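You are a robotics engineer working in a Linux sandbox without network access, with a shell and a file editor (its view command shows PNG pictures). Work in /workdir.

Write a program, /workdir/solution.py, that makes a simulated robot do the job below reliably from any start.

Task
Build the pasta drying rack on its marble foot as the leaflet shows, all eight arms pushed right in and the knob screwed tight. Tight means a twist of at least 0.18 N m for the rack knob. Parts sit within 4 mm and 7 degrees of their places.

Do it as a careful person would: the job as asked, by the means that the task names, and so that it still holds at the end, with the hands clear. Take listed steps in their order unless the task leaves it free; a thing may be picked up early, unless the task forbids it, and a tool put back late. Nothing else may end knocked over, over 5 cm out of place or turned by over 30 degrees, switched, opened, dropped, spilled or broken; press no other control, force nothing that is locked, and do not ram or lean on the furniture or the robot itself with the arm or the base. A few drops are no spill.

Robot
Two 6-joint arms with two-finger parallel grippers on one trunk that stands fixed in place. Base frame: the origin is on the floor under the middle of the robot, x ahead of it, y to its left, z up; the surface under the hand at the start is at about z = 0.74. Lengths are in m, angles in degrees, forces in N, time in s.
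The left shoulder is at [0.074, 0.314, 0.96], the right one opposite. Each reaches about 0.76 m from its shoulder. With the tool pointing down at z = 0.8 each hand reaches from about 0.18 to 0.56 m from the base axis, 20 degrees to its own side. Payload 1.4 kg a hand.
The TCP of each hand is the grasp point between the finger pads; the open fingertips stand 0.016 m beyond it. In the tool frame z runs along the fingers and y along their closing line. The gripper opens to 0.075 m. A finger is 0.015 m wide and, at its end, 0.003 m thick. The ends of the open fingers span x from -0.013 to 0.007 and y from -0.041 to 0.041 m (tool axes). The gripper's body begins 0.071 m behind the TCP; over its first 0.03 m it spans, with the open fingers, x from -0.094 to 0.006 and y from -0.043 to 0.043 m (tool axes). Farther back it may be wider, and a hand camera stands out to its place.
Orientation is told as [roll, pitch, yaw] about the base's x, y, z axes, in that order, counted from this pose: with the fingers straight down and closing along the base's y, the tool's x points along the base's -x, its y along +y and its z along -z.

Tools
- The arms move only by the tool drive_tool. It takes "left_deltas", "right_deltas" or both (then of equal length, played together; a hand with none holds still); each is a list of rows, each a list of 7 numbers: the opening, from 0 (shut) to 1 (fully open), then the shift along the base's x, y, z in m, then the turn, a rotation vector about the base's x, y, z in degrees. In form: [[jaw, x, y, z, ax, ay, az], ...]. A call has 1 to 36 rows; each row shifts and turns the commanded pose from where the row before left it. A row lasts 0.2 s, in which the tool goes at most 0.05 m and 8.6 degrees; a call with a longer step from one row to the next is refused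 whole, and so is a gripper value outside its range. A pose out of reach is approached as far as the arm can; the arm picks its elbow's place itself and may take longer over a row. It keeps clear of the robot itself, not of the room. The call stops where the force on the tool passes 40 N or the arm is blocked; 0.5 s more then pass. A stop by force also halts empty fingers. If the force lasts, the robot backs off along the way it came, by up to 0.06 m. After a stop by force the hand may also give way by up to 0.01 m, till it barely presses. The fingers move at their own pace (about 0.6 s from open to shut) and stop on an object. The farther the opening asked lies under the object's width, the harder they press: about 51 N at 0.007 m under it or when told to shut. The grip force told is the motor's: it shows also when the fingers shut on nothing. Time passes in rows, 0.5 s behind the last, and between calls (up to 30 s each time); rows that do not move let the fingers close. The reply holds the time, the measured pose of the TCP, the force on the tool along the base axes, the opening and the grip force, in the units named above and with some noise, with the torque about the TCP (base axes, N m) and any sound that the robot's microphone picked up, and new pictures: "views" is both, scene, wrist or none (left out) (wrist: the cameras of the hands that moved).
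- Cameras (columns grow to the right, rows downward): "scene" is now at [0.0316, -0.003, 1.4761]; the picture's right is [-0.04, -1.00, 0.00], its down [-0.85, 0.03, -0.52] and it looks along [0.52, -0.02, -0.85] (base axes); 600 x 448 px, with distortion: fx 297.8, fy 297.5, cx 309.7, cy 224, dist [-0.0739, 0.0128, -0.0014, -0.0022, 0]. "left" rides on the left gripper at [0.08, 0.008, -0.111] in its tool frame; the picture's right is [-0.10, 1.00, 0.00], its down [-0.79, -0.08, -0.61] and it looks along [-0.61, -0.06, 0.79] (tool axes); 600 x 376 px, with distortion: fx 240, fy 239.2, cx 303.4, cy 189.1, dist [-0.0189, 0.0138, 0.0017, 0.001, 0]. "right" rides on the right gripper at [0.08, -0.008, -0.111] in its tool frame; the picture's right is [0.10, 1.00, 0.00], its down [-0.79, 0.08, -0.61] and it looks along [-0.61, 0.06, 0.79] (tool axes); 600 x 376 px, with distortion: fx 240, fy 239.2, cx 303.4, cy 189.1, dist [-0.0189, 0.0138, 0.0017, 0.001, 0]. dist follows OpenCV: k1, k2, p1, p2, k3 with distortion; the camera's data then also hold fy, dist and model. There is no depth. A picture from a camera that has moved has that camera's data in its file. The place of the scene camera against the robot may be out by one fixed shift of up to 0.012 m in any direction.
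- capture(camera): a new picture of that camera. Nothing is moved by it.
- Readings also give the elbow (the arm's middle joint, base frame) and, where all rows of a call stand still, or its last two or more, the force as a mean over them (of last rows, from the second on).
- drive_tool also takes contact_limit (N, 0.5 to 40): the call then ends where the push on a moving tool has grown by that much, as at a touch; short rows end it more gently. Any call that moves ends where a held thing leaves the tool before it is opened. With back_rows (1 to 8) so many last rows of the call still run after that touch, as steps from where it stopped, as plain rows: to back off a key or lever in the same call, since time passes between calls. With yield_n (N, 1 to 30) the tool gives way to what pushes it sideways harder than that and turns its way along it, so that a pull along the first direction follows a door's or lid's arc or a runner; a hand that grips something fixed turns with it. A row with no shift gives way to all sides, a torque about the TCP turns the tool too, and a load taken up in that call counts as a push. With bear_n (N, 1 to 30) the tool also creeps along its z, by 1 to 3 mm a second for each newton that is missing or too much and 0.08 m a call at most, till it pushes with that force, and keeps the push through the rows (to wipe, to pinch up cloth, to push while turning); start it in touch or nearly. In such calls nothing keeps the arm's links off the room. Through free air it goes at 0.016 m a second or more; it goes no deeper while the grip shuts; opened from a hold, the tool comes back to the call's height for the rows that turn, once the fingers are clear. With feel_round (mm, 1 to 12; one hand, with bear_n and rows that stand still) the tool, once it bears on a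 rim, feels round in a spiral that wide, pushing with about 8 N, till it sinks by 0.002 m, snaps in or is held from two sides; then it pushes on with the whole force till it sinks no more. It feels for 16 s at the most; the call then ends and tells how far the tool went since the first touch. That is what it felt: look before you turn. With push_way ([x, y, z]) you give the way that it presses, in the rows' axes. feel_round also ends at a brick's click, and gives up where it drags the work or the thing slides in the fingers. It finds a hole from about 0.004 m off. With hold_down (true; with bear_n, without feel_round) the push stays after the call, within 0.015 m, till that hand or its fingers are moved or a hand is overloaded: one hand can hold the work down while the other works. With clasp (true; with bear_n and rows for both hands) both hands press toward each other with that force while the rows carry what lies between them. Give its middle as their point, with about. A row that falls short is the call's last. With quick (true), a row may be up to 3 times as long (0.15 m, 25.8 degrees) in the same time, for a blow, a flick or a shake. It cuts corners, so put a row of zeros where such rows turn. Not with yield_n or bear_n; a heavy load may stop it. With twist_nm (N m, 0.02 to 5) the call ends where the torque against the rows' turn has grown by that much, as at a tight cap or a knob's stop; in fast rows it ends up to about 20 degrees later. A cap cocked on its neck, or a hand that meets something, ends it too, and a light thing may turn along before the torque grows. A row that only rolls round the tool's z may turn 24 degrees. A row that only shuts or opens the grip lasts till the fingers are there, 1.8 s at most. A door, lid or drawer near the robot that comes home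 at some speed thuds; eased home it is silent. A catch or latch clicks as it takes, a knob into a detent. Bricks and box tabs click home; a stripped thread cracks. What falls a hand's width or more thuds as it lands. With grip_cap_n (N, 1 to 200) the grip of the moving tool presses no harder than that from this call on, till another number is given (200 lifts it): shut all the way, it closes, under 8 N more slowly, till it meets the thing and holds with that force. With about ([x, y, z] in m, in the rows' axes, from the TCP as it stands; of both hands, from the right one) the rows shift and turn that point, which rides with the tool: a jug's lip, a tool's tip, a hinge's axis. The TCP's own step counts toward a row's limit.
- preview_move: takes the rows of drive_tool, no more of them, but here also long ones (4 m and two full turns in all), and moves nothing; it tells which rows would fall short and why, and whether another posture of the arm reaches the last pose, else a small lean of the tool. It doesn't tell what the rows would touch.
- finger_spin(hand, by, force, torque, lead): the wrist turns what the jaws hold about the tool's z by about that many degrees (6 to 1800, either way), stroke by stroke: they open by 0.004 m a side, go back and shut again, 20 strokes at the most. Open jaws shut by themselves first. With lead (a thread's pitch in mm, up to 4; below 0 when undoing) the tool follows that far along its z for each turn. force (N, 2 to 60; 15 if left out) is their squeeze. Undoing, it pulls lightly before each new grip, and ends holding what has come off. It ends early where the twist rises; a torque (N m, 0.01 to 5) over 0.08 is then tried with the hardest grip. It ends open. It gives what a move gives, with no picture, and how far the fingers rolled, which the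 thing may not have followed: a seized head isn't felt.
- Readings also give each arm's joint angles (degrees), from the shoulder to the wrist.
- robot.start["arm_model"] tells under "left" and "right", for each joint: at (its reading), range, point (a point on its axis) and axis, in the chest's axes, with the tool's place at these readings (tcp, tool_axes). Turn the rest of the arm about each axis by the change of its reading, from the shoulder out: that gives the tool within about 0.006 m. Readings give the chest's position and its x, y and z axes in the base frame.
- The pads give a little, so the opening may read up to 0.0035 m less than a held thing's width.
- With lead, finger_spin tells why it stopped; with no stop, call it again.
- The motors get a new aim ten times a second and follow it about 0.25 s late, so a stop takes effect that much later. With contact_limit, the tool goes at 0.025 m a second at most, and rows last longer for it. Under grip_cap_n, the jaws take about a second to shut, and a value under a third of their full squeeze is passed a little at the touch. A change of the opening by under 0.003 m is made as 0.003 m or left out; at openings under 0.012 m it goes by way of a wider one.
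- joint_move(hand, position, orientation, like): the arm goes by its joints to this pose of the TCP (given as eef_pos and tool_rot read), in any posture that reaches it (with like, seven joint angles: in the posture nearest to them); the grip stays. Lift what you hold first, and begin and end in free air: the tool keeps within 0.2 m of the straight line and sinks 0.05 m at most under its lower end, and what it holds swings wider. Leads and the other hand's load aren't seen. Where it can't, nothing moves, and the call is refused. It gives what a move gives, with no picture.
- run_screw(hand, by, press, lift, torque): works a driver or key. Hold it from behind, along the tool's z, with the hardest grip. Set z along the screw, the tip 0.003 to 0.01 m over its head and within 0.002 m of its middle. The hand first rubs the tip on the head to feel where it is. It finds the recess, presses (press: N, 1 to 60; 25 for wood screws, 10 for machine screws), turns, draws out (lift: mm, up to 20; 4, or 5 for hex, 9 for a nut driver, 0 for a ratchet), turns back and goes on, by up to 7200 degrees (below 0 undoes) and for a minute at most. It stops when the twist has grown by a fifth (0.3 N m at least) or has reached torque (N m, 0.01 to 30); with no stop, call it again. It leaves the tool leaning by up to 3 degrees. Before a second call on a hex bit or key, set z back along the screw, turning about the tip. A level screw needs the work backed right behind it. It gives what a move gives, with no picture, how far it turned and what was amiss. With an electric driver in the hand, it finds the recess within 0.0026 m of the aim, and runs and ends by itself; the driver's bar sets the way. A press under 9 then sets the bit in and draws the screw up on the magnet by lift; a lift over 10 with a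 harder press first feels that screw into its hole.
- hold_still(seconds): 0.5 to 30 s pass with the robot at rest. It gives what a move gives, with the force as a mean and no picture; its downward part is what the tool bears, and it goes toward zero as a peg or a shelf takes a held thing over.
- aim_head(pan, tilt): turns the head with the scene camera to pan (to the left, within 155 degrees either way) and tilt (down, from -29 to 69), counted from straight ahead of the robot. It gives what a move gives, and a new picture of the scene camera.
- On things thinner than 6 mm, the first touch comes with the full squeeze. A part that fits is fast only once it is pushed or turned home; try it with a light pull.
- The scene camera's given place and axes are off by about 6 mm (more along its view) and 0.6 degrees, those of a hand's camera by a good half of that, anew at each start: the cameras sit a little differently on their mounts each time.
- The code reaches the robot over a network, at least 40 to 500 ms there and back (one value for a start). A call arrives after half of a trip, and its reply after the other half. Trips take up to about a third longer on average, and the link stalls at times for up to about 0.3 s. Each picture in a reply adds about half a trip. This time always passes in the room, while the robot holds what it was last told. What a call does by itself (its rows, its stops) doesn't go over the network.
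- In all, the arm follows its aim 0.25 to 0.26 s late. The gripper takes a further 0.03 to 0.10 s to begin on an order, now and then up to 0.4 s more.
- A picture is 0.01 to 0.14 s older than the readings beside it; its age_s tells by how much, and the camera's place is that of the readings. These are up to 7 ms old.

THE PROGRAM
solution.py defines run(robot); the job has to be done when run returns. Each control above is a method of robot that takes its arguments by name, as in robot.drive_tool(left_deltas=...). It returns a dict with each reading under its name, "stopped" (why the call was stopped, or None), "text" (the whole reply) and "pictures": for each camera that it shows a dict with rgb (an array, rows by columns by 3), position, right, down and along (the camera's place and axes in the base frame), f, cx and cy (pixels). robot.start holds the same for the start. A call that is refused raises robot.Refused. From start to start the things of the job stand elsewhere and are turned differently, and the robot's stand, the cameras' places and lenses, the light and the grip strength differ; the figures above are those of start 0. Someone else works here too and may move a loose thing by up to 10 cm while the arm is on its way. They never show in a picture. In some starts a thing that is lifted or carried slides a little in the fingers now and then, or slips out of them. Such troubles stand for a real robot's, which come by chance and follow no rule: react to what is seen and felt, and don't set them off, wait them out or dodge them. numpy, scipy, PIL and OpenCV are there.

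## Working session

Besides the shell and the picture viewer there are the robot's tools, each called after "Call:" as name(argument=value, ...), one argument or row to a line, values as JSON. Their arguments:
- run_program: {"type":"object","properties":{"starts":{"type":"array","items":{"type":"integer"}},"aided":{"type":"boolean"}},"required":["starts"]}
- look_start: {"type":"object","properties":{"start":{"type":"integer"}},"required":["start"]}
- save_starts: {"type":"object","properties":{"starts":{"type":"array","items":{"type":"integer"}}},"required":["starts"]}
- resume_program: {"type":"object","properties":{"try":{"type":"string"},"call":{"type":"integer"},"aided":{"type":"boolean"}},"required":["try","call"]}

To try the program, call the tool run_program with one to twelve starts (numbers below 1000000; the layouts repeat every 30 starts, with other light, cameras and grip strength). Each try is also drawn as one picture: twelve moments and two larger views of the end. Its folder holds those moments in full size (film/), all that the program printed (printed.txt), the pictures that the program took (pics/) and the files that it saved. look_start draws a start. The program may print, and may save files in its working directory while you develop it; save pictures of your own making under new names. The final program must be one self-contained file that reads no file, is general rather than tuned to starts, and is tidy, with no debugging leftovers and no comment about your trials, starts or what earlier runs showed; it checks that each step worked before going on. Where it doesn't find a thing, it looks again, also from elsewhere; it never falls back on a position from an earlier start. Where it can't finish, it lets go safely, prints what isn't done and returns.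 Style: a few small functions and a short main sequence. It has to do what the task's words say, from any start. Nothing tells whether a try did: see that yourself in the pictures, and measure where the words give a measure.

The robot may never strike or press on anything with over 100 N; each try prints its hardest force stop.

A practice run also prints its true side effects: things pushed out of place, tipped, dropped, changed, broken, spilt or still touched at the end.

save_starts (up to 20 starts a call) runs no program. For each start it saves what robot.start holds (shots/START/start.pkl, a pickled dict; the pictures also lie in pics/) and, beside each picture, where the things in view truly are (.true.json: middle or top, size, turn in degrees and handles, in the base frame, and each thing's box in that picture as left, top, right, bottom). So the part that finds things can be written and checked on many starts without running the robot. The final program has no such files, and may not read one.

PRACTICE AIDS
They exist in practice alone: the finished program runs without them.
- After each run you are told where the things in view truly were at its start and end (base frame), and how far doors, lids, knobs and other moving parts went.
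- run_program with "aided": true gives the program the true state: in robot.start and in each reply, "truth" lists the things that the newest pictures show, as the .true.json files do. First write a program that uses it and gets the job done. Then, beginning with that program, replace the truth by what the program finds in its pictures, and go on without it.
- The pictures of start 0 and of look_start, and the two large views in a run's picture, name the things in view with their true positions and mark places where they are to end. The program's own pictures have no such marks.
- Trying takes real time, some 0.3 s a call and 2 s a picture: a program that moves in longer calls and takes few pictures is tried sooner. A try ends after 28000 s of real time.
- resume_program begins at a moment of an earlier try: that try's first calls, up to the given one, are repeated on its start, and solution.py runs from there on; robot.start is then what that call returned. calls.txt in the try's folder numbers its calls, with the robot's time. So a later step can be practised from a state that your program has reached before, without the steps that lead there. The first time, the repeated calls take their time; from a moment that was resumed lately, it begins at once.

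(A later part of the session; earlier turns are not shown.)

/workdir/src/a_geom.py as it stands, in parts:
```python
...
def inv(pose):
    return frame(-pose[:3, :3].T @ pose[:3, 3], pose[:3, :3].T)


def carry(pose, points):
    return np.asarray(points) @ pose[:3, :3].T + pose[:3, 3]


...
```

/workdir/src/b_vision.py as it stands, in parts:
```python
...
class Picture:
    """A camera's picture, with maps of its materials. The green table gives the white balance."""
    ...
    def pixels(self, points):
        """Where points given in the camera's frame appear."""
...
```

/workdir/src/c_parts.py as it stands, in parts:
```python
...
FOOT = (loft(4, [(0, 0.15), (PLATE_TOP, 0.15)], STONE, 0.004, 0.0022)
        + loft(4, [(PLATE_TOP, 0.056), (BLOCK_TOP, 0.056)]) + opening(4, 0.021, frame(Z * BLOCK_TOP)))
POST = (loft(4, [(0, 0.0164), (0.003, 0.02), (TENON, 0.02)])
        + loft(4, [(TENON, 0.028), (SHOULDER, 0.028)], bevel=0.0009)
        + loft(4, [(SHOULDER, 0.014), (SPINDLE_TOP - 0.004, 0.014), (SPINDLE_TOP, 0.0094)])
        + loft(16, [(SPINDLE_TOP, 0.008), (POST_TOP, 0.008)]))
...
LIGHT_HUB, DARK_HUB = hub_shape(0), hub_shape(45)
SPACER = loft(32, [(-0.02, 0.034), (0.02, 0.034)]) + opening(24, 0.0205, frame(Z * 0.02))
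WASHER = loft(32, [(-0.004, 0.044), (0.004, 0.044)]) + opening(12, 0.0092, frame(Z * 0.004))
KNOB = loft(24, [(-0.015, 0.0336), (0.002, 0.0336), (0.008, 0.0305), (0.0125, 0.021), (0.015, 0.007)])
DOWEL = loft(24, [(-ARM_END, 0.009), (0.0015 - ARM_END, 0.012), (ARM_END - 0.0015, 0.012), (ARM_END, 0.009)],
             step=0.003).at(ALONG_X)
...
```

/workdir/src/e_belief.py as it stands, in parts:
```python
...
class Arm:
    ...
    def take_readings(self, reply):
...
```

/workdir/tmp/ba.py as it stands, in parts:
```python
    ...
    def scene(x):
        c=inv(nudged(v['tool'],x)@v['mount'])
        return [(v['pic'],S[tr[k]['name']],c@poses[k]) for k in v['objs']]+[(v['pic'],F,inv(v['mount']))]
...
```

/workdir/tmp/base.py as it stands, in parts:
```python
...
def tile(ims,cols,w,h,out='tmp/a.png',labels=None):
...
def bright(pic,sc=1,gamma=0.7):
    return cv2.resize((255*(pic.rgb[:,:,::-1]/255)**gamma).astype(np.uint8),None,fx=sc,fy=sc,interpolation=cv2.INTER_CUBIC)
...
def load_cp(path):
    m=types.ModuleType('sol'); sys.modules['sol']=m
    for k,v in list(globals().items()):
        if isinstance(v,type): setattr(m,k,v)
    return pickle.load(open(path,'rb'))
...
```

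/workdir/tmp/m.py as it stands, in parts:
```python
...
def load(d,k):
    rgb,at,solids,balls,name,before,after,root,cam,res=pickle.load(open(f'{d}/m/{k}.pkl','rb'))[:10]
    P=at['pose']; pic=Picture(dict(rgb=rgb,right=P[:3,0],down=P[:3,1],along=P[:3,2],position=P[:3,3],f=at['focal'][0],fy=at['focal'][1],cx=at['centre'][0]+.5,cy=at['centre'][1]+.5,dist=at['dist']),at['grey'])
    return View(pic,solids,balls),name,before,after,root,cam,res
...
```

```bash
cd /workdir; grep -E "DEPTH|=== step|stroke|TROUBLE" runs/035_start137/log.txt | sed -E "s/\('marble', /(M /; s/\('light ', /(L /; s/\('dark h', /(D /" | cut -c1-170 | tail -95
```

```text
[689 1124s] DEPTH d-157:92.4 d-64:92.7 d26:92.7 d115:93.1 l-111:92.2 l-22:92.9 l69:92.2 l158:92.5 [(M 157.0, 0), (L -22.0, 0), (D 70.0, 0)]
[691 1126s] DEPTH d-157:92.4 d-64:92.7 d26:92.2 d116:92.2 l-111:93.1 l-22:92.0 l69:92.2 l158:92.5 [(M 157.0, 0), (L -22.0, 0), (D 70.0, 0)]
[695 1131s] DEPTH d-158:92.0 d-63:91.8 d26:92.7 d115:93.1 l-111:92.2 l-22:92.9 l68:92.5 l158:92.5 [(M 157.0, 0), (L -22.0, 0), (D 70.0, 0)]
[697 1131s] === step 10 tightening the knob
[712 1151s] DEPTH d-160:92.8 d-66:92.8 d24:92.8 d114:92.8 l-114:92.8 l-25:92.7 l66:91.8 l156:91.8 [(M 157.0, 0), (L -24.0, 0), (D 67.0, 0)]
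[712 1151s] stroke 99 None [-0.06, -0.14, 0.07]
[715 1157s] DEPTH d-160:92.8 d-66:91.9 d24:93.2 d113:93.7 l-114:92.8 l-24:92.2 l66:92.8 l156:92.2 [(M 157.0, 0), (L -24.0, 0), (D 67.0, 0)]
[718 1164s] DEPTH d-159:92.2 d-66:92.8 d24:92.8 d114:92.8 l-113:92.4 l-24:92.2 l66:92.8 l156:91.9 [(M 156.0, 0), (L -24.0, 0), (D 67.0, 0)]
[718 1164s] stroke 99 None [-0.01, -0.07, 0.04]
[721 1170s] DEPTH d-160:92.8 d-66:91.9 d24:92.3 d113:93.7 l-114:92.8 l-24:92.2 l67:92.4 l156:92.8 [(M 156.0, 0), (L -24.0, 0), (D 67.0, 0)]
[724 1177s] DEPTH d-160:92.7 d-66:92.8 d24:91.9 d113:92.4 l-113:92.4 l-25:92.7 l66:91.9 l156:91.8 [(M 156.0, 0), (L -24.0, 0), (D 67.0, 0)]
[724 1177s] stroke 100 None [0.03, -0.14, 0.05]
[727 1182s] DEPTH d-160:91.8 d-66:91.9 d24:93.2 d113:93.3 l-113:92.4 l-24:92.2 l67:92.4 l156:92.8 [(M 156.0, 0), (L -24.0, 0), (D 67.0, 0)]
[730 1189s] DEPTH d-160:92.7 d-66:92.8 d24:92.8 d113:92.4 l-114:92.8 l-25:92.7 l66:92.8 l156:93.2 [(M 156.0, 0), (L -24.0, 0), (D 67.0, 0)]
[730 1189s] stroke 100 None [-0.02, -0.13, 0.02]
[733 1195s] DEPTH d-160:91.5 d-66:91.9 d24:93.2 d113:93.3 l-114:92.8 l-24:92.2 l66:92.8 l156:93.2 [(M 156.0, 0), (L -24.0, 0), (D 67.0, 0)]
[736 1202s] DEPTH d-160:92.8 d-67:92.4 d23:92.4 d113:92.4 l-114:91.8 l-25:92.7 l66:92.8 l156:93.2 [(M 156.0, 0), (L -25.0, 0), (D 66.0, 0)]
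[736 1202s] stroke 100 None [-0.02, -0.16, 0.0]
[739 1207s] DEPTH d-160:92.4 d-67:91.5 d24:92.8 d113:93.3 l-114:91.8 l-25:92.7 l66:92.8 l156:92.2 [(M 156.0, 0), (L -24.0, 0), (D 67.0, 0)]
[742 1214s] DEPTH d-160:91.8 d-66:92.8 d24:92.8 d113:92.4 l-114:92.8 l-24:92.3 l66:92.8 l156:92.8 [(M 156.0, 0), (L -24.0, 0), (D 67.0, 0)]
[742 1214s] stroke 100 None [-0.01, -0.03, 0.1]
[745 1220s] DEPTH d-159:92.2 d-66:92.8 d24:92.8 d113:92.4 l-113:92.4 l-24:92.2 l66:92.8 l156:93.2 [(M 156.0, 0), (L -24.0, 0), (D 67.0, 0)]
[748 1226s] DEPTH d-160:92.4 d-67:91.5 d24:92.8 d112:92.9 l-114:91.8 l-25:92.7 l66:92.8 l156:92.2 [(M 156.0, 0), (L -25.0, 0), (D 66.0, 0)]
[748 1226s] stroke 100 None [0.0, -0.15, 0.03]
[751 1232s] DEPTH d-160:92.4 d-67:91.5 d24:92.8 d113:93.3 l-114:91.8 l-25:92.7 l66:92.8 l156:92.2 [(M 156.0, 0), (L -25.0, 0), (D 66.0, 0)]
[754 1239s] DEPTH d-160:92.7 d-67:91.5 d24:92.3 d113:93.3 l-114:92.8 l-24:92.3 l66:92.8 l156:93.1 [(M 156.0, 0), (L -24.0, 0), (D 67.0, 0)]
[754 1239s] stroke 100 None [0.02, -0.2, 0.01]
[757 1245s] DEPTH d-159:93.1 d-66:92.8 d24:91.9 d113:92.4 l-114:92.8 l-24:92.2 l66:92.8 l156:93.2 [(M 156.0, 0), (L -24.0, 0), (D 67.0, 0)]
[760 1252s] DEPTH d-160:92.8 d-67:92.4 d24:91.9 d113:93.3 l-114:93.2 l-25:92.7 l66:91.8 l156:93.2 [(M 156.0, 0), (L -25.0, 0), (D 66.0, 0)]
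[760 1252s] stroke 100 None [0.03, -0.22, 0.05]
[763 1257s] DEPTH d-160:92.8 d-67:92.4 d23:92.4 d113:92.4 l-114:91.8 l-25:92.7 l66:92.8 l156:93.2 [(M 156.0, 0), (L -25.0, 0), (D 66.0, 0)]
[766 1264s] DEPTH d-160:92.4 d-67:92.4 d24:92.8 d113:93.3 l-114:91.8 l-25:92.7 l66:93.2 l156:92.2 [(M 156.0, 0), (L -25.0, 0), (D 66.0, 0)]
[766 1264s] stroke 100 None [0.02, -0.02, 0.07]
[769 1270s] DEPTH d-160:92.4 d-67:91.5 d24:92.8 d113:93.3 l-114:91.8 l-25:92.7 l66:92.8 l156:93.2 [(M 156.0, 0), (L -25.0, 0), (D 66.0, 0)]
[772 1277s] DEPTH d-160:92.4 d-67:92.4 d24:92.8 d112:92.9 l-114:92.2 l-25:92.7 l66:92.8 l156:93.2 [(M 156.0, 0), (L -25.0, 0), (D 66.0, 0)]
[772 1277s] stroke 99 None [-0.02, -0.05, 0.05]
[775 1282s] DEPTH d-160:92.8 d-67:92.4 d23:92.4 d112:92.0 l-114:91.8 l-25:92.7 l66:92.8 l156:93.2 [(M 156.0, 0), (L -24.0, 0), (D 66.0, 0)]
[778 1290s] DEPTH d-160:92.7 d-67:92.4 d24:92.8 d113:93.3 l-114:92.8 l-25:92.7 l66:92.3 l156:92.2 [(M 156.0, 0), (L -24.0, 0), (D 66.0, 0)]
[778 1290s] stroke 100 None [0.06, -0.06, 0.06]
[781 1296s] DEPTH d-160:91.5 d-66:91.9 d24:93.2 d113:93.3 l-114:92.8 l-24:92.2 l66:92.8 l156:93.2 [(M 156.0, 0), (L -24.0, 0), (D 67.0, 0)]
[784 1302s] DEPTH d-159:92.2 d-66:92.8 d24:92.8 d113:92.4 l-114:92.8 l-24:92.3 l66:91.8 l156:92.7 [(M 156.0, 0), (L -24.0, 1), (D 67.0, 1)]
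[784 1302s] stroke 100 None [-0.04, -0.19, -0.01]
[787 1308s] DEPTH d-159:92.2 d-66:92.8 d24:92.8 d113:92.4 l-113:92.4 l-24:92.2 l66:92.8 l156:93.2 [(M 156.0, 0), (L -24.0, 0), (D 67.0, 0)]
[790 1315s] DEPTH d-161:94.1 d-72:92.4 d15:92.2 d109:92.1 l-114:92.8 l-25:92.6 l67:92.3 l158:93.0 [(M 156.0, 0), (L -24.0, 2), (D 62.0, 2)]
[790 1315s] stroke 100 None [-0.08, -0.01, 0.03]
[793 1321s] DEPTH d-162:93.7 d-72:92.4 d16:92.5 d109:93.1 l-114:92.8 l-25:92.7 l67:92.4 l158:92.9 [(M 156.0, 0), (L -24.0, 0), (D 62.0, 0)]
[796 1331s] DEPTH d-164:93.5 d-75:93.2 d13:92.2 d106:92.8 l-116:92.2 l-26:92.6 l65:92.7 l155:92.7 [(M 156.0, 0), (L -26.0, 0), (D 60.0, 0)]
[796 1331s] stroke 100 None [-0.05, 0.06, 0.14]
[799 1336s] DEPTH d-164:93.5 d-74:92.5 d13:92.5 d106:92.8 l-115:93.1 l-26:92.6 l65:92.7 l156:92.2 [(M 156.0, 0), (L -26.0, 0), (D 60.0, 0)]
[802 1344s] DEPTH d-163:94.1 d-73:93.0 d14:92.9 d108:91.8 l-114:92.3 l-25:92.6 l66:92.7 l157:92.4 [(M 156.0, 0), (L -25.0, 1), (D 62.0, 1)]
[802 1344s] stroke 100 None [0.0, -0.14, 0.04]
[805 1350s] DEPTH d-163:94.0 d-73:93.1 d15:93.2 d109:93.1 l-114:93.2 l-25:92.7 l67:92.4 l158:92.9 [(M 156.0, 0), (L -24.0, 0), (D 62.0, 0)]
[808 1359s] DEPTH d-166:96.1 d-76:93.7 d13:92.2 d106:91.8 l-116:92.6 l-28:92.6 l65:92.7 l155:92.7 [(M 156.0, 0), (L -27.0, 0), (D 60.0, 0)]
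[808 1359s] stroke 100 None [-0.06, -0.08, 0.06]
[811 1365s] DEPTH d-166:96.2 d-76:93.0 d14:93.7 d106:92.8 l-116:92.6 l-28:92.6 l65:92.7 l155:92.7 [(M 156.0, 0), (L -26.0, 0), (D 60.0, 0)]
[814 1376s] DEPTH d-166:98.2 d-73:94.3 d17:93.0 d106:92.5 l-117:91.8 l-28:94.0 l65:92.6 l155:92.7 [(M 156.0, 0), (L -26.0, 1), (D 60.0, 1)]
[814 1376s] stroke 100 None [-0.12, -0.23, 0.13]
[817 1381s] DEPTH d-165:98.7 d-72:95.6 d17:92.1 d107:92.1 l-116:92.6 l-28:92.6 l66:92.2 l156:93.2 [(M 156.0, 0), (L -26.0, 0), (D 61.0, 0)]
[820 1391s] DEPTH d-166:98.2 d-73:95.3 d16:92.7 d106:92.5 l-117:92.2 l-28:92.6 l66:92.2 l156:93.2 [(M 156.0, 0), (L -26.0, 1), (D 60.0, 1)]
[820 1391s] stroke 100 None [-0.08, -0.16, 0.06]
[823 1397s] DEPTH d-165:98.7 d-72:94.7 d17:92.1 d107:93.1 l-116:92.6 l-27:93.5 l66:92.2 l156:92.8 [(M 156.0, 0), (L -26.0, 0), (D 61.0, 0)]
[824 1399s] TROUBLE Lost('the rack knob is not where it was') ['tighten_knob']
[842 1427s] DEPTH d-165:98.7 d-74:96.0 d16:92.5 d104:91.7 l-117:92.2 l-28:93.1 l65:92.7 l155:93.6 [(M 156.0, 0), (L -26.0, 1), (D 60.0, 1)]
[842 1427s] stroke 100 None [-0.1, -0.19, 0.12]
[845 1432s] DEPTH d-165:98.7 d-73:95.1 d17:92.1 d104:93.0 l-116:92.6 l-28:94.0 l65:92.7 l156:92.2 [(M 156.0, 0), (L -26.0, 0), (D 61.0, 0)]
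[848 1442s] DEPTH d-167:100.8 d-77:94.5 d14:92.7 d106:91.8 l-119:92.3 l-29:92.2 l64:92.2 l155:93.6 [(M 156.0, 0), (L -27.0, 1), (D 60.0, 1)]
[848 1442s] stroke 100 None [-0.12, -0.07, 0.09]
[851 1448s] DEPTH d-167:101.0 d-76:93.7 d15:93.2 d106:92.8 l-117:92.2 l-27:93.5 l65:93.1 l155:93.6 [(M 156.0, 0), (L -26.0, 0), (D 61.0, 0)]
[852 1450s] TROUBLE Lost('the rack knob is not where it was') ['tighten_knob']
[855 1453s] DEPTH d-166:101.2 d-77:94.7 d14:92.9 d106:91.8 l-117:93.1 l-28:94.0 l64:92.2 l156:93.2 [(M 156.0, 0), (L -26.0, 0), (D 61.0, 0)]
[867 1468s] DEPTH d-166:101.2 d-77:94.7 d14:93.0 d106:91.8 l-117:93.1 l-28:94.0 l64:92.2 l156:93.2 [(M 156.0, 0), (L -26.0, 0), (D 61.0, 0)]
[870 1475s] DEPTH d-166:101.7 d-77:94.7 d15:93.2 d108:92.4 l-117:92.2 l-28:92.6 l66:92.2 l157:93.8 [(M 156.0, 0), (L -26.0, 1), (D 61.0, 1)]
[870 1475s] stroke 43 stopped in row 10 (right hand): the torque grew by the amount asked; the commanded pose is now the measured one [0.07, -0.15, 0.03]
[873 1480s] DEPTH d-166:101.5 d-76:93.9 d16:93.5 d108:92.4 l-117:91.7 l-27:93.1 l65:92.7 l156:92.8 [(M 156.0, 0), (L -25.0, 0), (D 61.0, 0)]
[877 1500s] DEPTH d-167:102.6 d-74:93.5 d16:93.8 d106:92.5 l-116:92.2 l-26:92.6 l65:93.1 l154:94.5 [(M 156.0, 0), (L -27.0, 0), (D 59.0, 0)]
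[877 1500s] stroke 99 None [-0.02, -0.21, 0.25]
[880 1505s] DEPTH d-165:103.5 d-73:93.4 d17:94.0 d107:93.3 l-114:91.8 l-24:93.2 l66:93.2 l156:94.1 [(M 156.0, 0), (L -26.0, 0), (D 61.0, 0)]
[881 1507s] TROUBLE Lost('the rack knob is not where it was') ['tighten_knob']
[884 1510s] DEPTH d-165:103.6 d-72:93.7 d17:94.3 d107:93.1 l-113:91.4 l-24:93.2 l66:93.2 l156:94.1 [(M 156.0, 0), (L -25.0, 0), (D 61.0, 0)]
[896 1526s] DEPTH d-165:103.8 d-72:93.7 d17:94.3 d107:93.1 l-113:91.4 l-24:93.2 l66:93.2 l156:94.1 [(M 156.0, 0), (L -25.0, 0), (D 61.0, 0)]
[899 1529s] DEPTH d-72:91.8 d19:94.3 d107:94.3 l-112:94.3 l-23:93.3 l67:94.6 l157:96.0 [(M 156.0, 0), (L -25.0, 1), (D 62.0, 1)]
[899 1529s] stroke 5 stopped in row 3 (right hand): the torque grew by the amount asked; the commanded pose is now the measured one [0.07, -0.11, 0.02]
[902 1534s] DEPTH d-72:92.7 d19:94.0 d107:93.4 l-113:94.6 l-24:92.8 l67:94.6 l157:95.9 [(M 156.0, 0), (L -25.0, 0), (D 62.0, 0)]
[903 1536s] TROUBLE Lost('the rack knob is not where it was') ['tighten_knob']
[906 1540s] DEPTH d-72:91.8 d19:94.3 d107:94.3 l-113:93.7 l-23:92.4 l67:95.5 l157:95.9 [(M 156.0, 0), (L -25.0, 0), (D 62.0, 0)]
[918 1555s] DEPTH d-71:92.1 d19:95.3 d107:94.0 l-113:93.7 l-23:92.4 l67:95.5 l157:95.9 [(M 156.0, 0), (L -25.0, 0), (D 62.0, 0)]
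[919 1557s] TROUBLE Lost('the rack knob is not where it was') ['tighten_knob']
[922 1560s] DEPTH d-72:91.8 d19:94.3 d107:94.3 l-113:93.3 l-23:93.3 l67:94.6 l157:95.9 [(M 156.0, 0), (L -25.0, 0), (D 62.0, 0)]
[935 1577s] TROUBLE Lost('the rack knob is not where it was') ['tighten_knob']
[953 1599s] DEPTH d-72:91.8 d18:94.9 d109:93.9 l-111:93.5 l-24:92.8 l68:94.7 l159:95.7 [(M 156.0, 0), (L -23.0, 1), (D 63.0, 1)]
[953 1599s] stroke 4 stopped in row 3 (right hand): the torque grew by the amount asked; the commanded pose is now the measured one [0.07, -0.06, -0.07]
[956 1605s] DEPTH d-72:92.4 d18:94.6 d109:93.1 l-111:94.4 l-24:93.2 l68:94.2 l159:95.7 [(M 156.0, 0), (L -24.0, 0), (D 63.0, 0)]
[957 1607s] TROUBLE Lost('the rack knob is not where it was') ['tighten_knob']
[960 1610s] DEPTH d-72:91.8 d18:95.0 d109:94.0 l-112:93.9 l-24:91.8 l68:94.8 l158:97.0 [(M 156.0, 0), (L -24.0, 0), (D 63.0, 0)]
    L('=== step',i,title); persist(cell,step,*a); checkpoint(str(i),cell)
```

View /workdir/runs/035_start137/film.png

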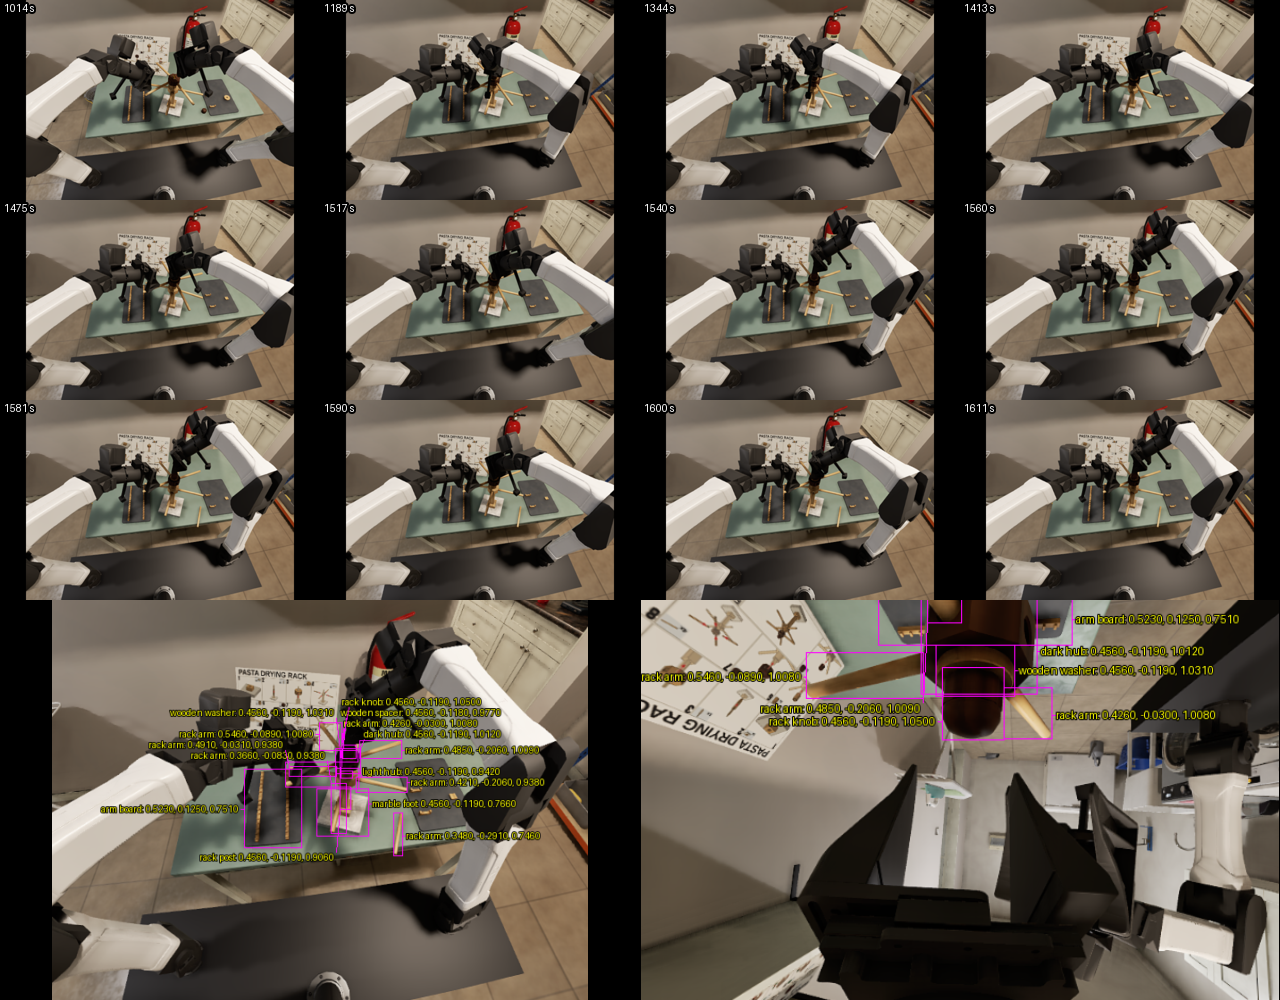

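```bash
cd /workdir && awk '/=== step 10/{f=1} f' runs/035_start137/log.txt | grep -E " R [0-9]+r|knob:|TROUBLE" | cut -c1-175 | awk 'NR<12 || (NR>58 && NR<125)'
```

```text
[698 1133s]     R 4r (-4.8 2.7 22.9 | 0.9 -1.4 -3.6) -> (393.6 -136.0 1123.4) F[-0.29, -1.0, -2.64] T[0.01, -0.04, 0.05] gap 0.0449    
[700 1133s] #1069 right sees rack knob: True q0.96 n63 |x|1.7 step (-0.6 1.3 -0.1 | 0.1 0.0 0.0) est-true (-0.4 -2.3 1.2) yaw 26.0 tilt 0
[701 1136s]     R 5r (26.8 12.3 -23.7 | 0.4 0.1 -0.4) -> (419.5 -124.1 1101.3) F[-0.79, -0.4, 1.83] T[-0.02, 0.03, 0.05] gap 0.0449    
[703 1136s] #1070 right sees rack knob: True q0.90 n63 |x|0.2 step (-0.0 0.0 -0.1 | 0.0 -0.0 -0.1) est-true (-0.4 -2.3 1.2) yaw 26.0 tilt 0
[704 1138s]     R 5r (26.2 11.9 -26.6 | -0.0 0.1 -0.1) -> (446.0 -113.4 1074.2) F[-2.72, -0.81, -1.22] T[0.01, 0.01, -0.02] gap 0.0449    
[706 1140s]     R 3r (1.8 2.2 -1.6 | -0.0 0.1 -0.0) -> (447.8 -110.4 1072.8) F[-3.13, -2.42, -2.04] T[0.01, -0.02, 0.01] gap 0.0449    
[708 1144s]     R 17r (1.0 -7.1 -4.7 | -3.8 -2.8 49.7) -> (450.2 -117.8 1069.1) F[-2.02, 0.25, -0.72] T[0.02, -0.04, -0.05] gap 0.0449    
[710 1146s]     R 1r (0.0 0.0 0.0 | 0.0 0.0 0.0) -> (450.0 -117.4 1069.2) F[2.15, 0.19, 2.61] T[-0.17, 0.07, -0.03] gap 0.033    
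[711 1151s]     R 23r (1.6 11.0 -4.8 | 6.9 7.5 -99.6) -> (451.9 -107.5 1064.6) F[-3.01, -3.56, 0.07] T[-0.06, -0.14, 0.07] gap 0.033  {'twist_nm': 0.3}  
[713 1153s]     R 1r (0.0 0.0 0.0 | 0.0 0.0 0.0) -> (451.5 -107.6 1064.2) F[0.76, -0.16, 0.53] T[-0.04, -0.04, -0.01] gap 0.045    
[714 1157s]     R 17r (-2.2 -9.8 3.2 | -7.2 -7.3 99.2) -> (448.3 -115.4 1068.0) F[-4.25, 0.03, -2.45] T[-0.05, -0.02, -0.02] gap 0.045    
[786 1308s]     R 17r (-4.1 -10.2 2.6 | -7.3 -7.3 99.9) -> (448.6 -115.9 1061.8) F[-4.4, -0.18, -2.46] T[0.01, -0.01, -0.04] gap 0.045    
[788 1310s]     R 1r (0.0 0.0 0.0 | 0.0 0.0 0.0) -> (449.7 -115.0 1063.2) F[-2.23, 0.35, 0.02] T[0.07, -0.1, -0.02] gap 0.0322    
[789 1315s]     R 23r (2.1 8.7 -3.5 | 7.3 7.8 -100.1) -> (452.1 -108.6 1058.8) F[-3.0, -4.32, -0.21] T[-0.08, -0.01, 0.03] gap 0.0322  {'twist_nm': 0.3}  
[791 1317s]     R 1r (0.0 0.0 0.0 | 0.0 0.0 0.0) -> (451.2 -108.6 1057.9) F[-0.83, -1.23, -0.7] T[-0.02, -0.01, 0.04] gap 0.0452    
[792 1321s]     R 17r (-1.8 -8.8 5.0 | -7.6 -7.6 99.9) -> (449.0 -115.6 1063.2) F[-4.0, 0.22, -2.29] T[-0.03, -0.03, -0.03] gap 0.0452    
[794 1323s]     R 1r (0.0 0.0 0.0 | 0.0 0.0 0.0) -> (449.9 -115.9 1063.5) F[-3.11, 0.15, 0.24] T[0.0, -0.05, -0.04] gap 0.033    
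[795 1331s]     R 23r (1.9 9.6 -4.2 | 7.3 7.4 -99.5) -> (451.6 -106.9 1059.1) F[2.01, 0.17, 1.79] T[-0.05, 0.06, 0.14] gap 0.033  {'twist_nm': 0.3}  
[797 1332s]     R 1r (0.0 0.0 0.0 | 0.0 0.0 0.0) -> (451.1 -107.2 1059.2) F[-0.4, -1.57, -1.01] T[-0.03, -0.02, 0.0] gap 0.045    
[798 1336s]     R 17r (-1.7 -10.2 3.3 | -7.1 -7.3 99.5) -> (448.8 -116.1 1061.7) F[-1.91, 0.24, -0.86] T[-0.03, -0.04, -0.02] gap 0.045    
[800 1338s]     R 1r (0.0 0.0 0.0 | 0.0 0.0 0.0) -> (448.9 -114.6 1063.0) F[0.37, 0.26, 1.16] T[-0.01, 0.03, 0.04] gap 0.0322    
[801 1344s]     R 23r (2.9 8.3 -4.0 | 7.0 7.8 -99.9) -> (453.2 -109.8 1058.6) F[-2.04, -3.85, -0.02] T[0.0, -0.14, 0.04] gap 0.0322  {'twist_nm': 0.3}  
[803 1345s]     R 1r (0.0 0.0 0.0 | 0.0 0.0 0.0) -> (452.8 -109.0 1058.3) F[-2.63, -3.94, -2.94] T[0.01, -0.02, 0.0] gap 0.0452    
[804 1350s]     R 17r (-3.4 -8.4 3.9 | -7.6 -7.8 99.9) -> (449.2 -117.0 1062.4) F[-4.31, -0.2, -2.6] T[-0.03, -0.02, 0.0] gap 0.0452    
[806 1352s]     R 1r (0.0 0.0 0.0 | 0.0 0.0 0.0) -> (449.7 -117.0 1063.2) F[0.91, 0.78, 1.01] T[-0.03, -0.05, -0.07] gap 0.033    
[807 1359s]     R 23r (2.1 10.7 -4.5 | 7.0 7.6 -99.5) -> (453.5 -107.2 1058.7) F[-2.16, -3.62, 0.19] T[-0.06, -0.08, 0.06] gap 0.033  {'twist_nm': 0.3}  
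[809 1361s]     R 1r (0.0 0.0 0.0 | 0.0 0.0 0.0) -> (452.0 -107.5 1057.9) F[-0.21, -0.67, -1.02] T[-0.07, -0.08, 0.01] gap 0.045    
[810 1365s]     R 17r (-2.6 -9.9 3.9 | -7.5 -7.3 99.4) -> (448.3 -115.4 1061.0) F[-4.92, 0.31, -2.88] T[-0.04, -0.04, -0.02] gap 0.045    
[812 1367s]     R 1r (0.0 0.0 0.0 | 0.0 0.0 0.0) -> (449.3 -113.1 1063.3) F[1.65, 0.45, 2.33] T[0.01, 0.04, 0.03] gap 0.0326    
[813 1376s]     R 23r (2.5 6.8 -5.0 | 6.8 7.9 -99.9) -> (454.4 -110.8 1058.6) F[-2.14, -4.09, -0.05] T[-0.12, -0.23, 0.13] gap 0.0326  {'twist_nm': 0.3}  
[815 1377s]     R 1r (0.0 0.0 0.0 | 0.0 0.0 0.0) -> (452.4 -110.1 1056.2) F[0.11, -0.87, -0.18] T[-0.04, -0.06, -0.01] gap 0.0445    
[816 1381s]     R 17r (-3.0 -7.3 5.3 | -7.9 -7.7 99.8) -> (449.5 -117.1 1060.7) F[-4.57, 0.07, -2.68] T[-0.03, -0.03, -0.04] gap 0.0445    
[818 1383s]     R 1r (0.0 0.0 0.0 | 0.0 0.0 0.0) -> (450.2 -114.3 1063.4) F[-2.61, 0.18, -0.01] T[0.03, -0.04, 0.0] gap 0.0324    
[819 1391s]     R 23r (1.6 8.0 -5.4 | 6.7 8.0 -100.0) -> (453.5 -110.5 1058.9) F[-1.72, -3.15, 0.25] T[-0.08, -0.16, 0.06] gap 0.0324  {'twist_nm': 0.3}  
[821 1393s]     R 1r (0.0 0.0 0.0 | 0.0 0.0 0.0) -> (451.3 -108.7 1057.3) F[-0.6, -1.6, -0.31] T[0.0, -0.11, 0.0] gap 0.0455    
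[822 1397s]     R 17r (-1.9 -8.7 3.8 | -7.6 -7.5 100.4) -> (447.8 -118.0 1060.1) F[-4.48, 0.12, -2.14] T[-0.05, -0.06, 0.01] gap 0.0455    
[824 1399s]     R 1r (0.0 0.0 0.0 | 0.0 0.0 0.0) -> (447.7 -117.6 1059.7) F[-0.51, 0.29, 0.4] T[0.04, -0.01, -0.04] gap 0.0415    
[824 1399s] TROUBLE Lost('the rack knob is not where it was') ['tighten_knob']
[825 1400s]     R 1r (0.0 0.0 0.0 | 0.0 0.0 0.0) -> (447.7 -117.6 1059.8) F[-0.03, 0.24, -0.09] T[0.02, -0.03, 0.0] gap 0.0565    
[826 1402s]     R 7r (0.1 -0.1 50.1 | -0.0 0.0 0.0) -> (446.9 -117.1 1109.6) F[-5.89, -0.49, -4.22] T[0.01, -0.04, 0.03] gap 0.0565    
[828 1406s]     R 16r (-52.9 -18.6 9.6 | 2.9 -0.2 -49.6) -> (394.0 -135.2 1118.4) F[3.07, 0.68, 2.13] T[0.01, 0.03, 0.02] gap 0.0455    
[830 1406s] #1071 right sees rack knob: True q0.78 n60 |x|0.6 step (-0.3 0.8 0.5 | 0.1 0.0 0.1) est-true (-0.4 -2.2 0.6) yaw -61.0 tilt 0
[831 1409s]     R 5r (27.0 12.5 -25.5 | 0.1 -0.6 -0.2) -> (421.6 -123.7 1093.0) F[-1.07, -0.29, 0.98] T[0.02, 0.02, -0.01] gap 0.0455    
[833 1409s] #1072 right sees rack knob: True q0.84 n61 |x|1.6 step (1.0 -1.2 0.3 | 0.0 0.1 0.1) est-true (-0.3 -2.4 0.6) yaw -61.0 tilt 0
[834 1411s]     R 5r (25.5 11.1 -24.7 | -0.3 0.2 -0.0) -> (445.9 -114.0 1068.3) F[-2.41, -0.75, -1.07] T[0.0, 0.07, 0.01] gap 0.0455    
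[836 1413s]     R 3r (3.2 2.4 -2.1 | 0.1 -0.1 0.0) -> (449.0 -110.9 1066.3) F[-3.91, -1.86, -2.19] T[0.03, 0.05, 0.01] gap 0.0455    
[838 1417s]     R 17r (1.0 -7.0 -4.6 | -3.7 -2.9 49.2) -> (452.1 -117.1 1062.0) F[-4.29, 0.4, -2.83] T[0.01, -0.05, -0.02] gap 0.0455    
[840 1419s]     R 1r (0.0 0.0 0.0 | 0.0 0.0 0.0) -> (451.8 -115.6 1063.2) F[-2.34, -0.04, 0.35] T[0.11, -0.03, 0.0] gap 0.0324    
[841 1427s]     R 23r (0.4 9.1 -5.3 | 6.5 7.6 -99.6) -> (454.7 -109.3 1058.3) F[-2.88, -4.34, 0.09] T[-0.1, -0.19, 0.12] gap 0.0324  {'twist_nm': 0.3}  
[843 1428s]     R 1r (0.0 0.0 0.0 | 0.0 0.0 0.0) -> (454.2 -109.4 1057.1) F[1.79, 1.13, 0.98] T[-0.08, -0.05, 0.02] gap 0.0445    
[844 1432s]     R 17r (-4.7 -8.0 3.8 | -7.1 -7.4 99.5) -> (448.0 -115.9 1061.0) F[-4.5, 0.42, -2.3] T[-0.01, -0.02, 0.01] gap 0.0445    
[846 1434s]     R 1r (0.0 0.0 0.0 | 0.0 0.0 0.0) -> (449.5 -113.6 1062.9) F[-2.84, 0.1, 0.21] T[0.1, -0.13, 0.0] gap 0.0329    
[847 1442s]     R 23r (2.5 7.3 -5.6 | 7.1 8.1 -99.9) -> (453.3 -110.1 1058.6) F[-1.33, -2.4, -0.14] T[-0.12, -0.07, 0.09] gap 0.0329  {'twist_nm': 0.3}  
[849 1444s]     R 1r (0.0 0.0 0.0 | 0.0 0.0 0.0) -> (451.9 -109.5 1057.7) F[-1.14, -1.87, 0.13] T[-0.04, -0.1, -0.06] gap 0.0449    
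[850 1448s]     R 17r (-2.4 -7.9 2.8 | -8.1 -7.0 100.3) -> (448.6 -116.7 1057.9) F[-4.26, 0.2, -2.77] T[-0.03, -0.03, -0.03] gap 0.0449    
[852 1450s]     R 1r (0.0 0.0 0.0 | 0.0 0.0 0.0) -> (448.9 -116.6 1057.8) F[-2.37, 0.4, 0.89] T[0.02, -0.03, 0.02] gap 0.0414    
[852 1450s] TROUBLE Lost('the rack knob is not where it was') ['tighten_knob']
[853 1451s]     R 1r (0.0 0.0 0.0 | 0.0 0.0 0.0) -> (448.6 -116.7 1057.7) F[-2.65, -0.12, -0.81] T[-0.01, -0.05, -0.03] gap 0.0564    
[854 1453s]     R 7r (0.1 -0.1 50.1 | -0.0 0.0 0.0) -> (447.6 -116.4 1108.9) F[-4.81, -0.33, -3.4] T[0.0, -0.04, 0.04] gap 0.0564    
[856 1457s]     R 16r (-53.5 -19.4 9.7 | 3.2 -0.1 -49.5) -> (393.5 -136.1 1115.7) F[2.95, 0.43, 2.88] T[0.0, 0.01, 0.0] gap 0.0454    
[858 1457s] #1073 right sees rack knob: True q0.86 n60 |x|0.5 step (-0.4 0.6 0.5 | 0.1 -0.1 0.0) est-true (-0.3 -3.3 1.0) yaw 97.0 tilt 0
[859 1460s]     R 5r (27.3 13.3 -23.4 | -0.2 -0.4 -0.4) -> (422.0 -122.7 1092.2) F[-1.42, -1.3, -0.83] T[-0.03, 0.05, -0.03] gap 0.0454    
[861 1460s] #1074 right sees rack knob: True q0.78 n64 |x|0.1 step (-0.1 -0.1 0.0 | -0.0 -0.0 0.0) est-true (-0.3 -3.3 1.0) yaw 97.0 tilt 0
[862 1462s]     R 5r (24.0 11.1 -24.8 | 0.3 0.0 0.4) -> (445.5 -112.3 1068.3) F[-0.95, 0.01, 0.81] T[0.0, 0.01, 0.0] gap 0.0454    
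[864 1464s]     R 3r (2.6 1.6 -2.9 | -0.0 0.2 0.1) -> (447.6 -110.8 1065.1) F[-3.27, -1.12, -1.72] T[0.0, 0.0, -0.01] gap 0.0454    
[866 1468s]     R 17r (1.4 -6.2 -4.2 | -3.8 -2.6 49.4) -> (449.6 -116.5 1062.3) F[-5.16, 0.17, -2.24] T[0.01, -0.03, 0.03] gap 0.0454    
[868 1470s]     R 1r (0.0 0.0 0.0 | 0.0 0.0 0.0) -> (449.8 -114.8 1063.4) F[-2.28, 0.13, 0.62] T[0.07, -0.03, 0.04] gap 0.0324    
[869 1475s]     R 23r (1.9 8.7 -6.3 | 6.8 7.4 -100.4) -> (450.3 -109.3 1067.7) F[-0.2, 0.0, -0.4] T[0.07, -0.15, 0.03] gap 0.0324  {'twist_nm': 0.3} stopped in row 10 (right h
[871 1476s]     R 1r (0.0 0.0 0.0 | 0.0 0.0 0.0) -> (450.2 -109.2 1067.6) F[0.03, 0.26, 0.19] T[0.01, 0.01, -0.01] gap 0.0454    
[872 1480s]     R 17r (-0.9 -8.0 -7.1 | -3.4 -1.2 42.4) -> (449.3 -117.6 1060.6) F[-5.71, 0.18, -3.4] T[-0.03, -0.02, -0.03] gap 0.0454    
[874 1482s]     R 1r (0.0 0.0 0.0 | 0.0 0.0 0.0) -> (448.2 -115.5 1062.9) F[0.75, 0.75, 0.2] T[0.24, -0.04, -0.09] gap 0.0327    
[875 1496s]     R 36r (2.3 8.3 -1.7 | 5.1 5.3 -80.8) -> (455.9 -108.0 1062.3) F[-1.0, -1.3, -1.4] T[-0.07, -0.14, 0.27] gap 0.0326  {'twist_nm': 0.3}  
[876 1500s]     R 10r (1.4 1.0 -4.3 | 1.0 1.9 -18.5) -> (456.5 -108.4 1058.1) F[-1.09, -3.64, -1.74] T[-0.02, -0.21, 0.25] gap 0.0326  {'twist_nm': 0.3}  
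[878 1501s]     R 1r (0.0 0.0 0.0 | 0.0 0.0 0.0) -> (454.5 -108.8 1056.7) F[-1.78, -3.13, -1.32] T[-0.05, -0.1, 0.02] gap 0.0445    
[879 1505s]     R 17r (-5.2 -8.5 3.4 | -6.9 -7.6 99.3) -> (448.0 -116.0 1058.5) F[-3.8, 0.28, -2.24] T[-0.04, -0.06, -0.01] gap 0.0445    
[881 1507s]     R 1r (0.0 0.0 0.0 | 0.0 0.0 0.0) -> (448.1 -116.0 1058.4) F[3.47, 0.08, 3.25] T[-0.08, 0.09, 0.0] gap 0.0413    
[881 1507s] TROUBLE Lost('the rack knob is not where it was') ['tighten_knob']
```

```bash
cd /workdir && ls exp; cat src/a_geom.py | sed -n 60,144p; ls runs/033_start238/pics | tail -6; grep -E "TRUE" runs/03[013]_start*/log.txt | cut -c1-190
```

```text
e1.py
e10.py
e11.py
e12.py
e13.py
e14.py
e15.py
e2.py
e3.py
e4.py
e5.py
e6.py
e7.py
e8.py
e9.py
full.py
harness.py
post2.py
slide.py
    return float(np.degrees(np.arctan2(vector[1], vector[0])))


def heading(angle):
    return turn(Z * angle) @ X


def wrap(angle, period=360.0):
    return (angle + period / 2) % period - period / 2


# ---------------------------------------------------------------- shapes


class Shape:
    """Points along the edges of a thing, the convex solids it is made of, and the corners of the wooden ones.

    An edge row holds: point, direction, the normals of its two faces, roundness, material."""

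    size_doubt = 0.004

    def __init__(self, edges, solids=(), corners=()):
        self.edges, self.solids, self.corners = edges, list(solids), list(corners)

    def __add__(self, other):
        return Shape(np.vstack([self.edges, other.edges]), self.solids + other.solids, self.corners + other.corners)

    def at(self, pose):
        edges = self.edges.copy()
        edges[:, :12] = (edges[:, :12].reshape(-1, 3) @ pose[:3, :3].T).reshape(-1, 12)
        edges[:, :3] += pose[:3, 3]
        return Shape(edges, [planes @ inv(pose) for planes in self.solids], [carry(pose, c) for c in self.corners])

    def only(self, keep):
        return Shape(self.edges[keep(self.edges[:, :3])], self.solids)


WOOD, STONE, BORE = range(3)


def ring(sides, width, bevel=0.0):
    """Corners of a regular polygon, given its width across flats; a bevel cuts its corners off."""
    angle = (np.arange(sides) + 0.5) * 2 * np.pi / sides
    corners = np.c_[np.cos(angle), np.sin(angle), np.zeros(sides)] * width / 2 / np.cos(np.pi / sides)
    if not bevel:
        return corners
    cut = [corners + bevel * unit(np.roll(corners, k, 0) - corners) for k in (1, -1)]
    return np.stack(cut, 1).reshape(-1, 3)


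def edge_rows(a, b, face, other, rounded, material, step):
    count = max(1, round(np.linalg.norm(b - a) / step))
    points = a + np.outer((np.arange(count) + 0.5) / count, b - a)
    return np.c_[points, np.tile(np.r_[unit(b - a), face, other, rounded, material], (count, 1))]


def hull_planes(points):
    return np.unique(ConvexHull(points).equations.round(6), axis=0)


def loft(sides, levels, material=WOOD, step=0.002, bevel=0.0):
    """A convex body along z, from (height, width) levels. Blunt edges show only in its outline."""
    rings = [ring(sides, width, bevel) + Z * z for z, width in levels]
    count = len(rings[0])
    faces = [np.tile(-Z, (count, 1))]
    faces += [unit(np.cross(np.roll(a, -1, 0) - a, b - a)) for a, b in zip(rings, rings[1:])]
    faces += [np.tile(Z, (count, 1))]
    rows = []
    for k, corners in enumerate(rings):
        for i in range(count):
            below, above = faces[k][i], faces[k + 1][i]
            rows.append(edge_rows(corners[i], corners[(i + 1) % count], below, above,
                                  below @ above > 0.6, material, step))
            if k:
                rows.append(edge_rows(rings[k - 1][i], corners[i], faces[k][i - 1], below,
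                                      sides > 8 or bevel > 0, material, step))
    corners = np.vstack(rings)
    return Shape(np.vstack(rows), [hull_planes(corners)], [corners] * (material == WOOD))


def opening(sides, width, pose, step=0.002):
    """The rim of a hole in the face whose outward normal is the pose's z."""
    corners = ring(sides, width)
    rows = [edge_rows(a, b, Z, Z, False, BORE, step) for a, b in zip(corners, np.roll(corners, -1, 0))]
    return Shape(np.vstack(rows)).at(pose)
948_right.json
948_right.png
952_scene.json
952_scene.png
953_scene.json
953_scene.png
runs/030_start139/log.txt:[995 1934s] TRUE ['l r92.3 dz-3', 'l r92.4 dz-3', 'l r93.4 dz-3', 'l r93.1 dz-3', 'd r92.7 dz-4', 'd r94.2 dz-4', 'd r93.5 dz-3', 'd r92.4 dz-3'] [('marble foot', [
runs/030_start146/log.txt:[885 1598s] TRUE ['l r93.5 dz-3', 'l r93.1 dz-3', 'l r93.1 dz-3', 'l r92.2 dz-3', 'd r92.7 dz-3', 'd r93.5 dz-4', 'd r92.1 dz-3', 'd r92.4 dz-3'] [('marble foot', [
runs/033_start137/log.txt:[777 1444s] TRUE ['l r94.9 dz-4', 'l r94.5 dz-4', 'l r92.2 dz-3', 'l r93.1 dz-3', 'd r92.0 dz-3', 'd r97.9 dz-6', 'd r97.0 dz-5', 'd r92.7 dz-3'] [('marble foot', [
runs/033_start148/log.txt:[775 1308s] TRUE ['d r91.8 dz-3', 'l r93.0 dz-3', 'd r92.2 dz-3', 'l r92.7 dz-3', 'l r92.7 dz-3', 'l r93.0 dz-3', 'd r93.2 dz-3', 'd r92.7 dz-3'] [('marble foot', [
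runs/033_start219/log.txt:[750 1328s] TRUE ['l r93.0 dz-3', 'l r94.0 dz-4', 'l r92.8 dz-3', 'l r92.1 dz-3', 'd r92.0 dz-3', 'd r93.6 dz-4', 'd r94.0 dz-4', 'd r92.2 dz-3'] [('marble foot', [
runs/033_start221/log.txt:[895 1606s] TRUE ['l r92.7 dz-3', 'l r92.7 dz-3', 'l r93.3 dz-3', 'l r92.4 dz-3', 'd r92.7 dz-3', 'd r96.1 dz-4', 'd r92.7 dz-3', 'd r92.4 dz-3'] [('marble foot', [
runs/033_start238/log.txt:[894 1546s] TRUE ['l r93.5 dz-3', 'l r94.4 dz-4', 'l r92.5 dz-3', 'l r93.1 dz-3', 'd r92.8 dz-3', 'd r95.7 dz-4', 'd r97.6 dz-5', 'd r92.2 dz-3'] [('marble foot', [
```

```bash
cd /workdir && cat > tmp/g1.py <<'E'
exec(open('/workdir/tmp/base.py').read())
L=lambda *a:None
SHAPES={'marble foot':FOOT,'rack post':POST,'light hub':LIGHT_HUB,'dark hub':DARK_HUB,'wooden spacer':SPACER,'wooden washer':WASHER,'rack knob':KNOB,'rack arm':DOWEL}
TR={137:[(.455,-.119),(.456,-.119),[0.539,-0.163,0.938],[0.412,-0.203,0.938],[0.371,-0.081,0.939],[0.495,-0.035,0.939],[0.545,-0.096,1.009],[0.479,-0.214,1.006],[0.363,-0.146,1.007],[0.427,-0.031,1.009]],
148:[(.446,-.071),(.446,-.071),[0.366,-0.116,1.009],[0.534,-0.101,0.939],[0.404,0.011,1.009],[0.417,-0.159,0.939],[0.358,-0.042,0.939],[0.476,0.017,0.939],[0.527,-0.025,1.009],[0.491,-0.152,1.009]],
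221:[(.456,-.035),(.456,-.035),[0.543,-0.067,0.939],[0.424,-0.122,0.939],[0.368,-0.004,0.939],[0.487,0.052,0.939],[0.54,0.004,1.009],[0.492,-0.124,1.008],[0.372,-0.074,1.009],[0.42,0.05,1.009]],
238:[(.454,-.071),(.455,-.07),[0.541,-0.105,0.939],[0.42,-0.159,0.938],[0.368,-0.037,0.939],[0.487,0.016,0.939],[0.54,-0.033,1.009],[0.49,-0.159,1.008],[0.368,-0.114,1.007],[0.415,0.013,1.009]],
219:[(.455,-.053),(.455,-.053),[0.543,-0.083,0.939],[0.425,-0.142,0.938],[0.366,-0.027,0.939],[0.485,0.034,0.939],[0.54,-0.018,1.009],[0.494,-0.138,1.008],[0.37,-0.093,1.008],[0.415,0.03,1.009]]}
def raws(d):
    f=open(d+'/raw.pkl','rb'); out=[]
    while True:
        try: out.append(pickle.load(f))
        except EOFError: return out
def load_pic(p,grey):
    j=json.load(open(p[:-4]+'.json')); j['rgb']=cv2.imread(p)[:,:,::-1]; return Picture(j,grey)
def setup(s):
    d=f'runs/033_start{s}'; cell,_,n,k=load_cp(d+'/cp_10.pkl')
    for p in cell.parts: p.shape=SHAPES[p.name]
    for r in raws(d):
        if r[0]>n:
            for a in cell.arms:
                if a.name+'_eef_pos' in r[3]: a.take_readings(r[3])
    pics=[load_pic(p,cell.greys['scene']) for p in sorted(glob.glob(d+'/pics/*scene.png'))[-2:]]
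    return cell,pics
def true_short(s,hub,dowel):
    t=TR[s]; c=min(t[2:],key=lambda q:np.linalg.norm(dowel.position-q)); h=t[hub.name=='dark hub']
    return (np.hypot(c[0]-h[0],c[1]-h[1])-0.092)*1000
if __name__=='__main__':
    ims=[]
    for s in TR:
        cell,pics=setup(s); c=pics[0].pixels(carry(inv(cell.head.pose),cell.rack['dark hub'].position)).astype(int)
        ims.append(bright(pics[0],4,1)[(c[1]-70)*4:(c[1]+100)*4,(c[0]-100)*4:(c[0]+100)*4])
    tile(ims[:4],2,800,680)
E
python3 tmp/g1.py
```

```text
(no output)
```

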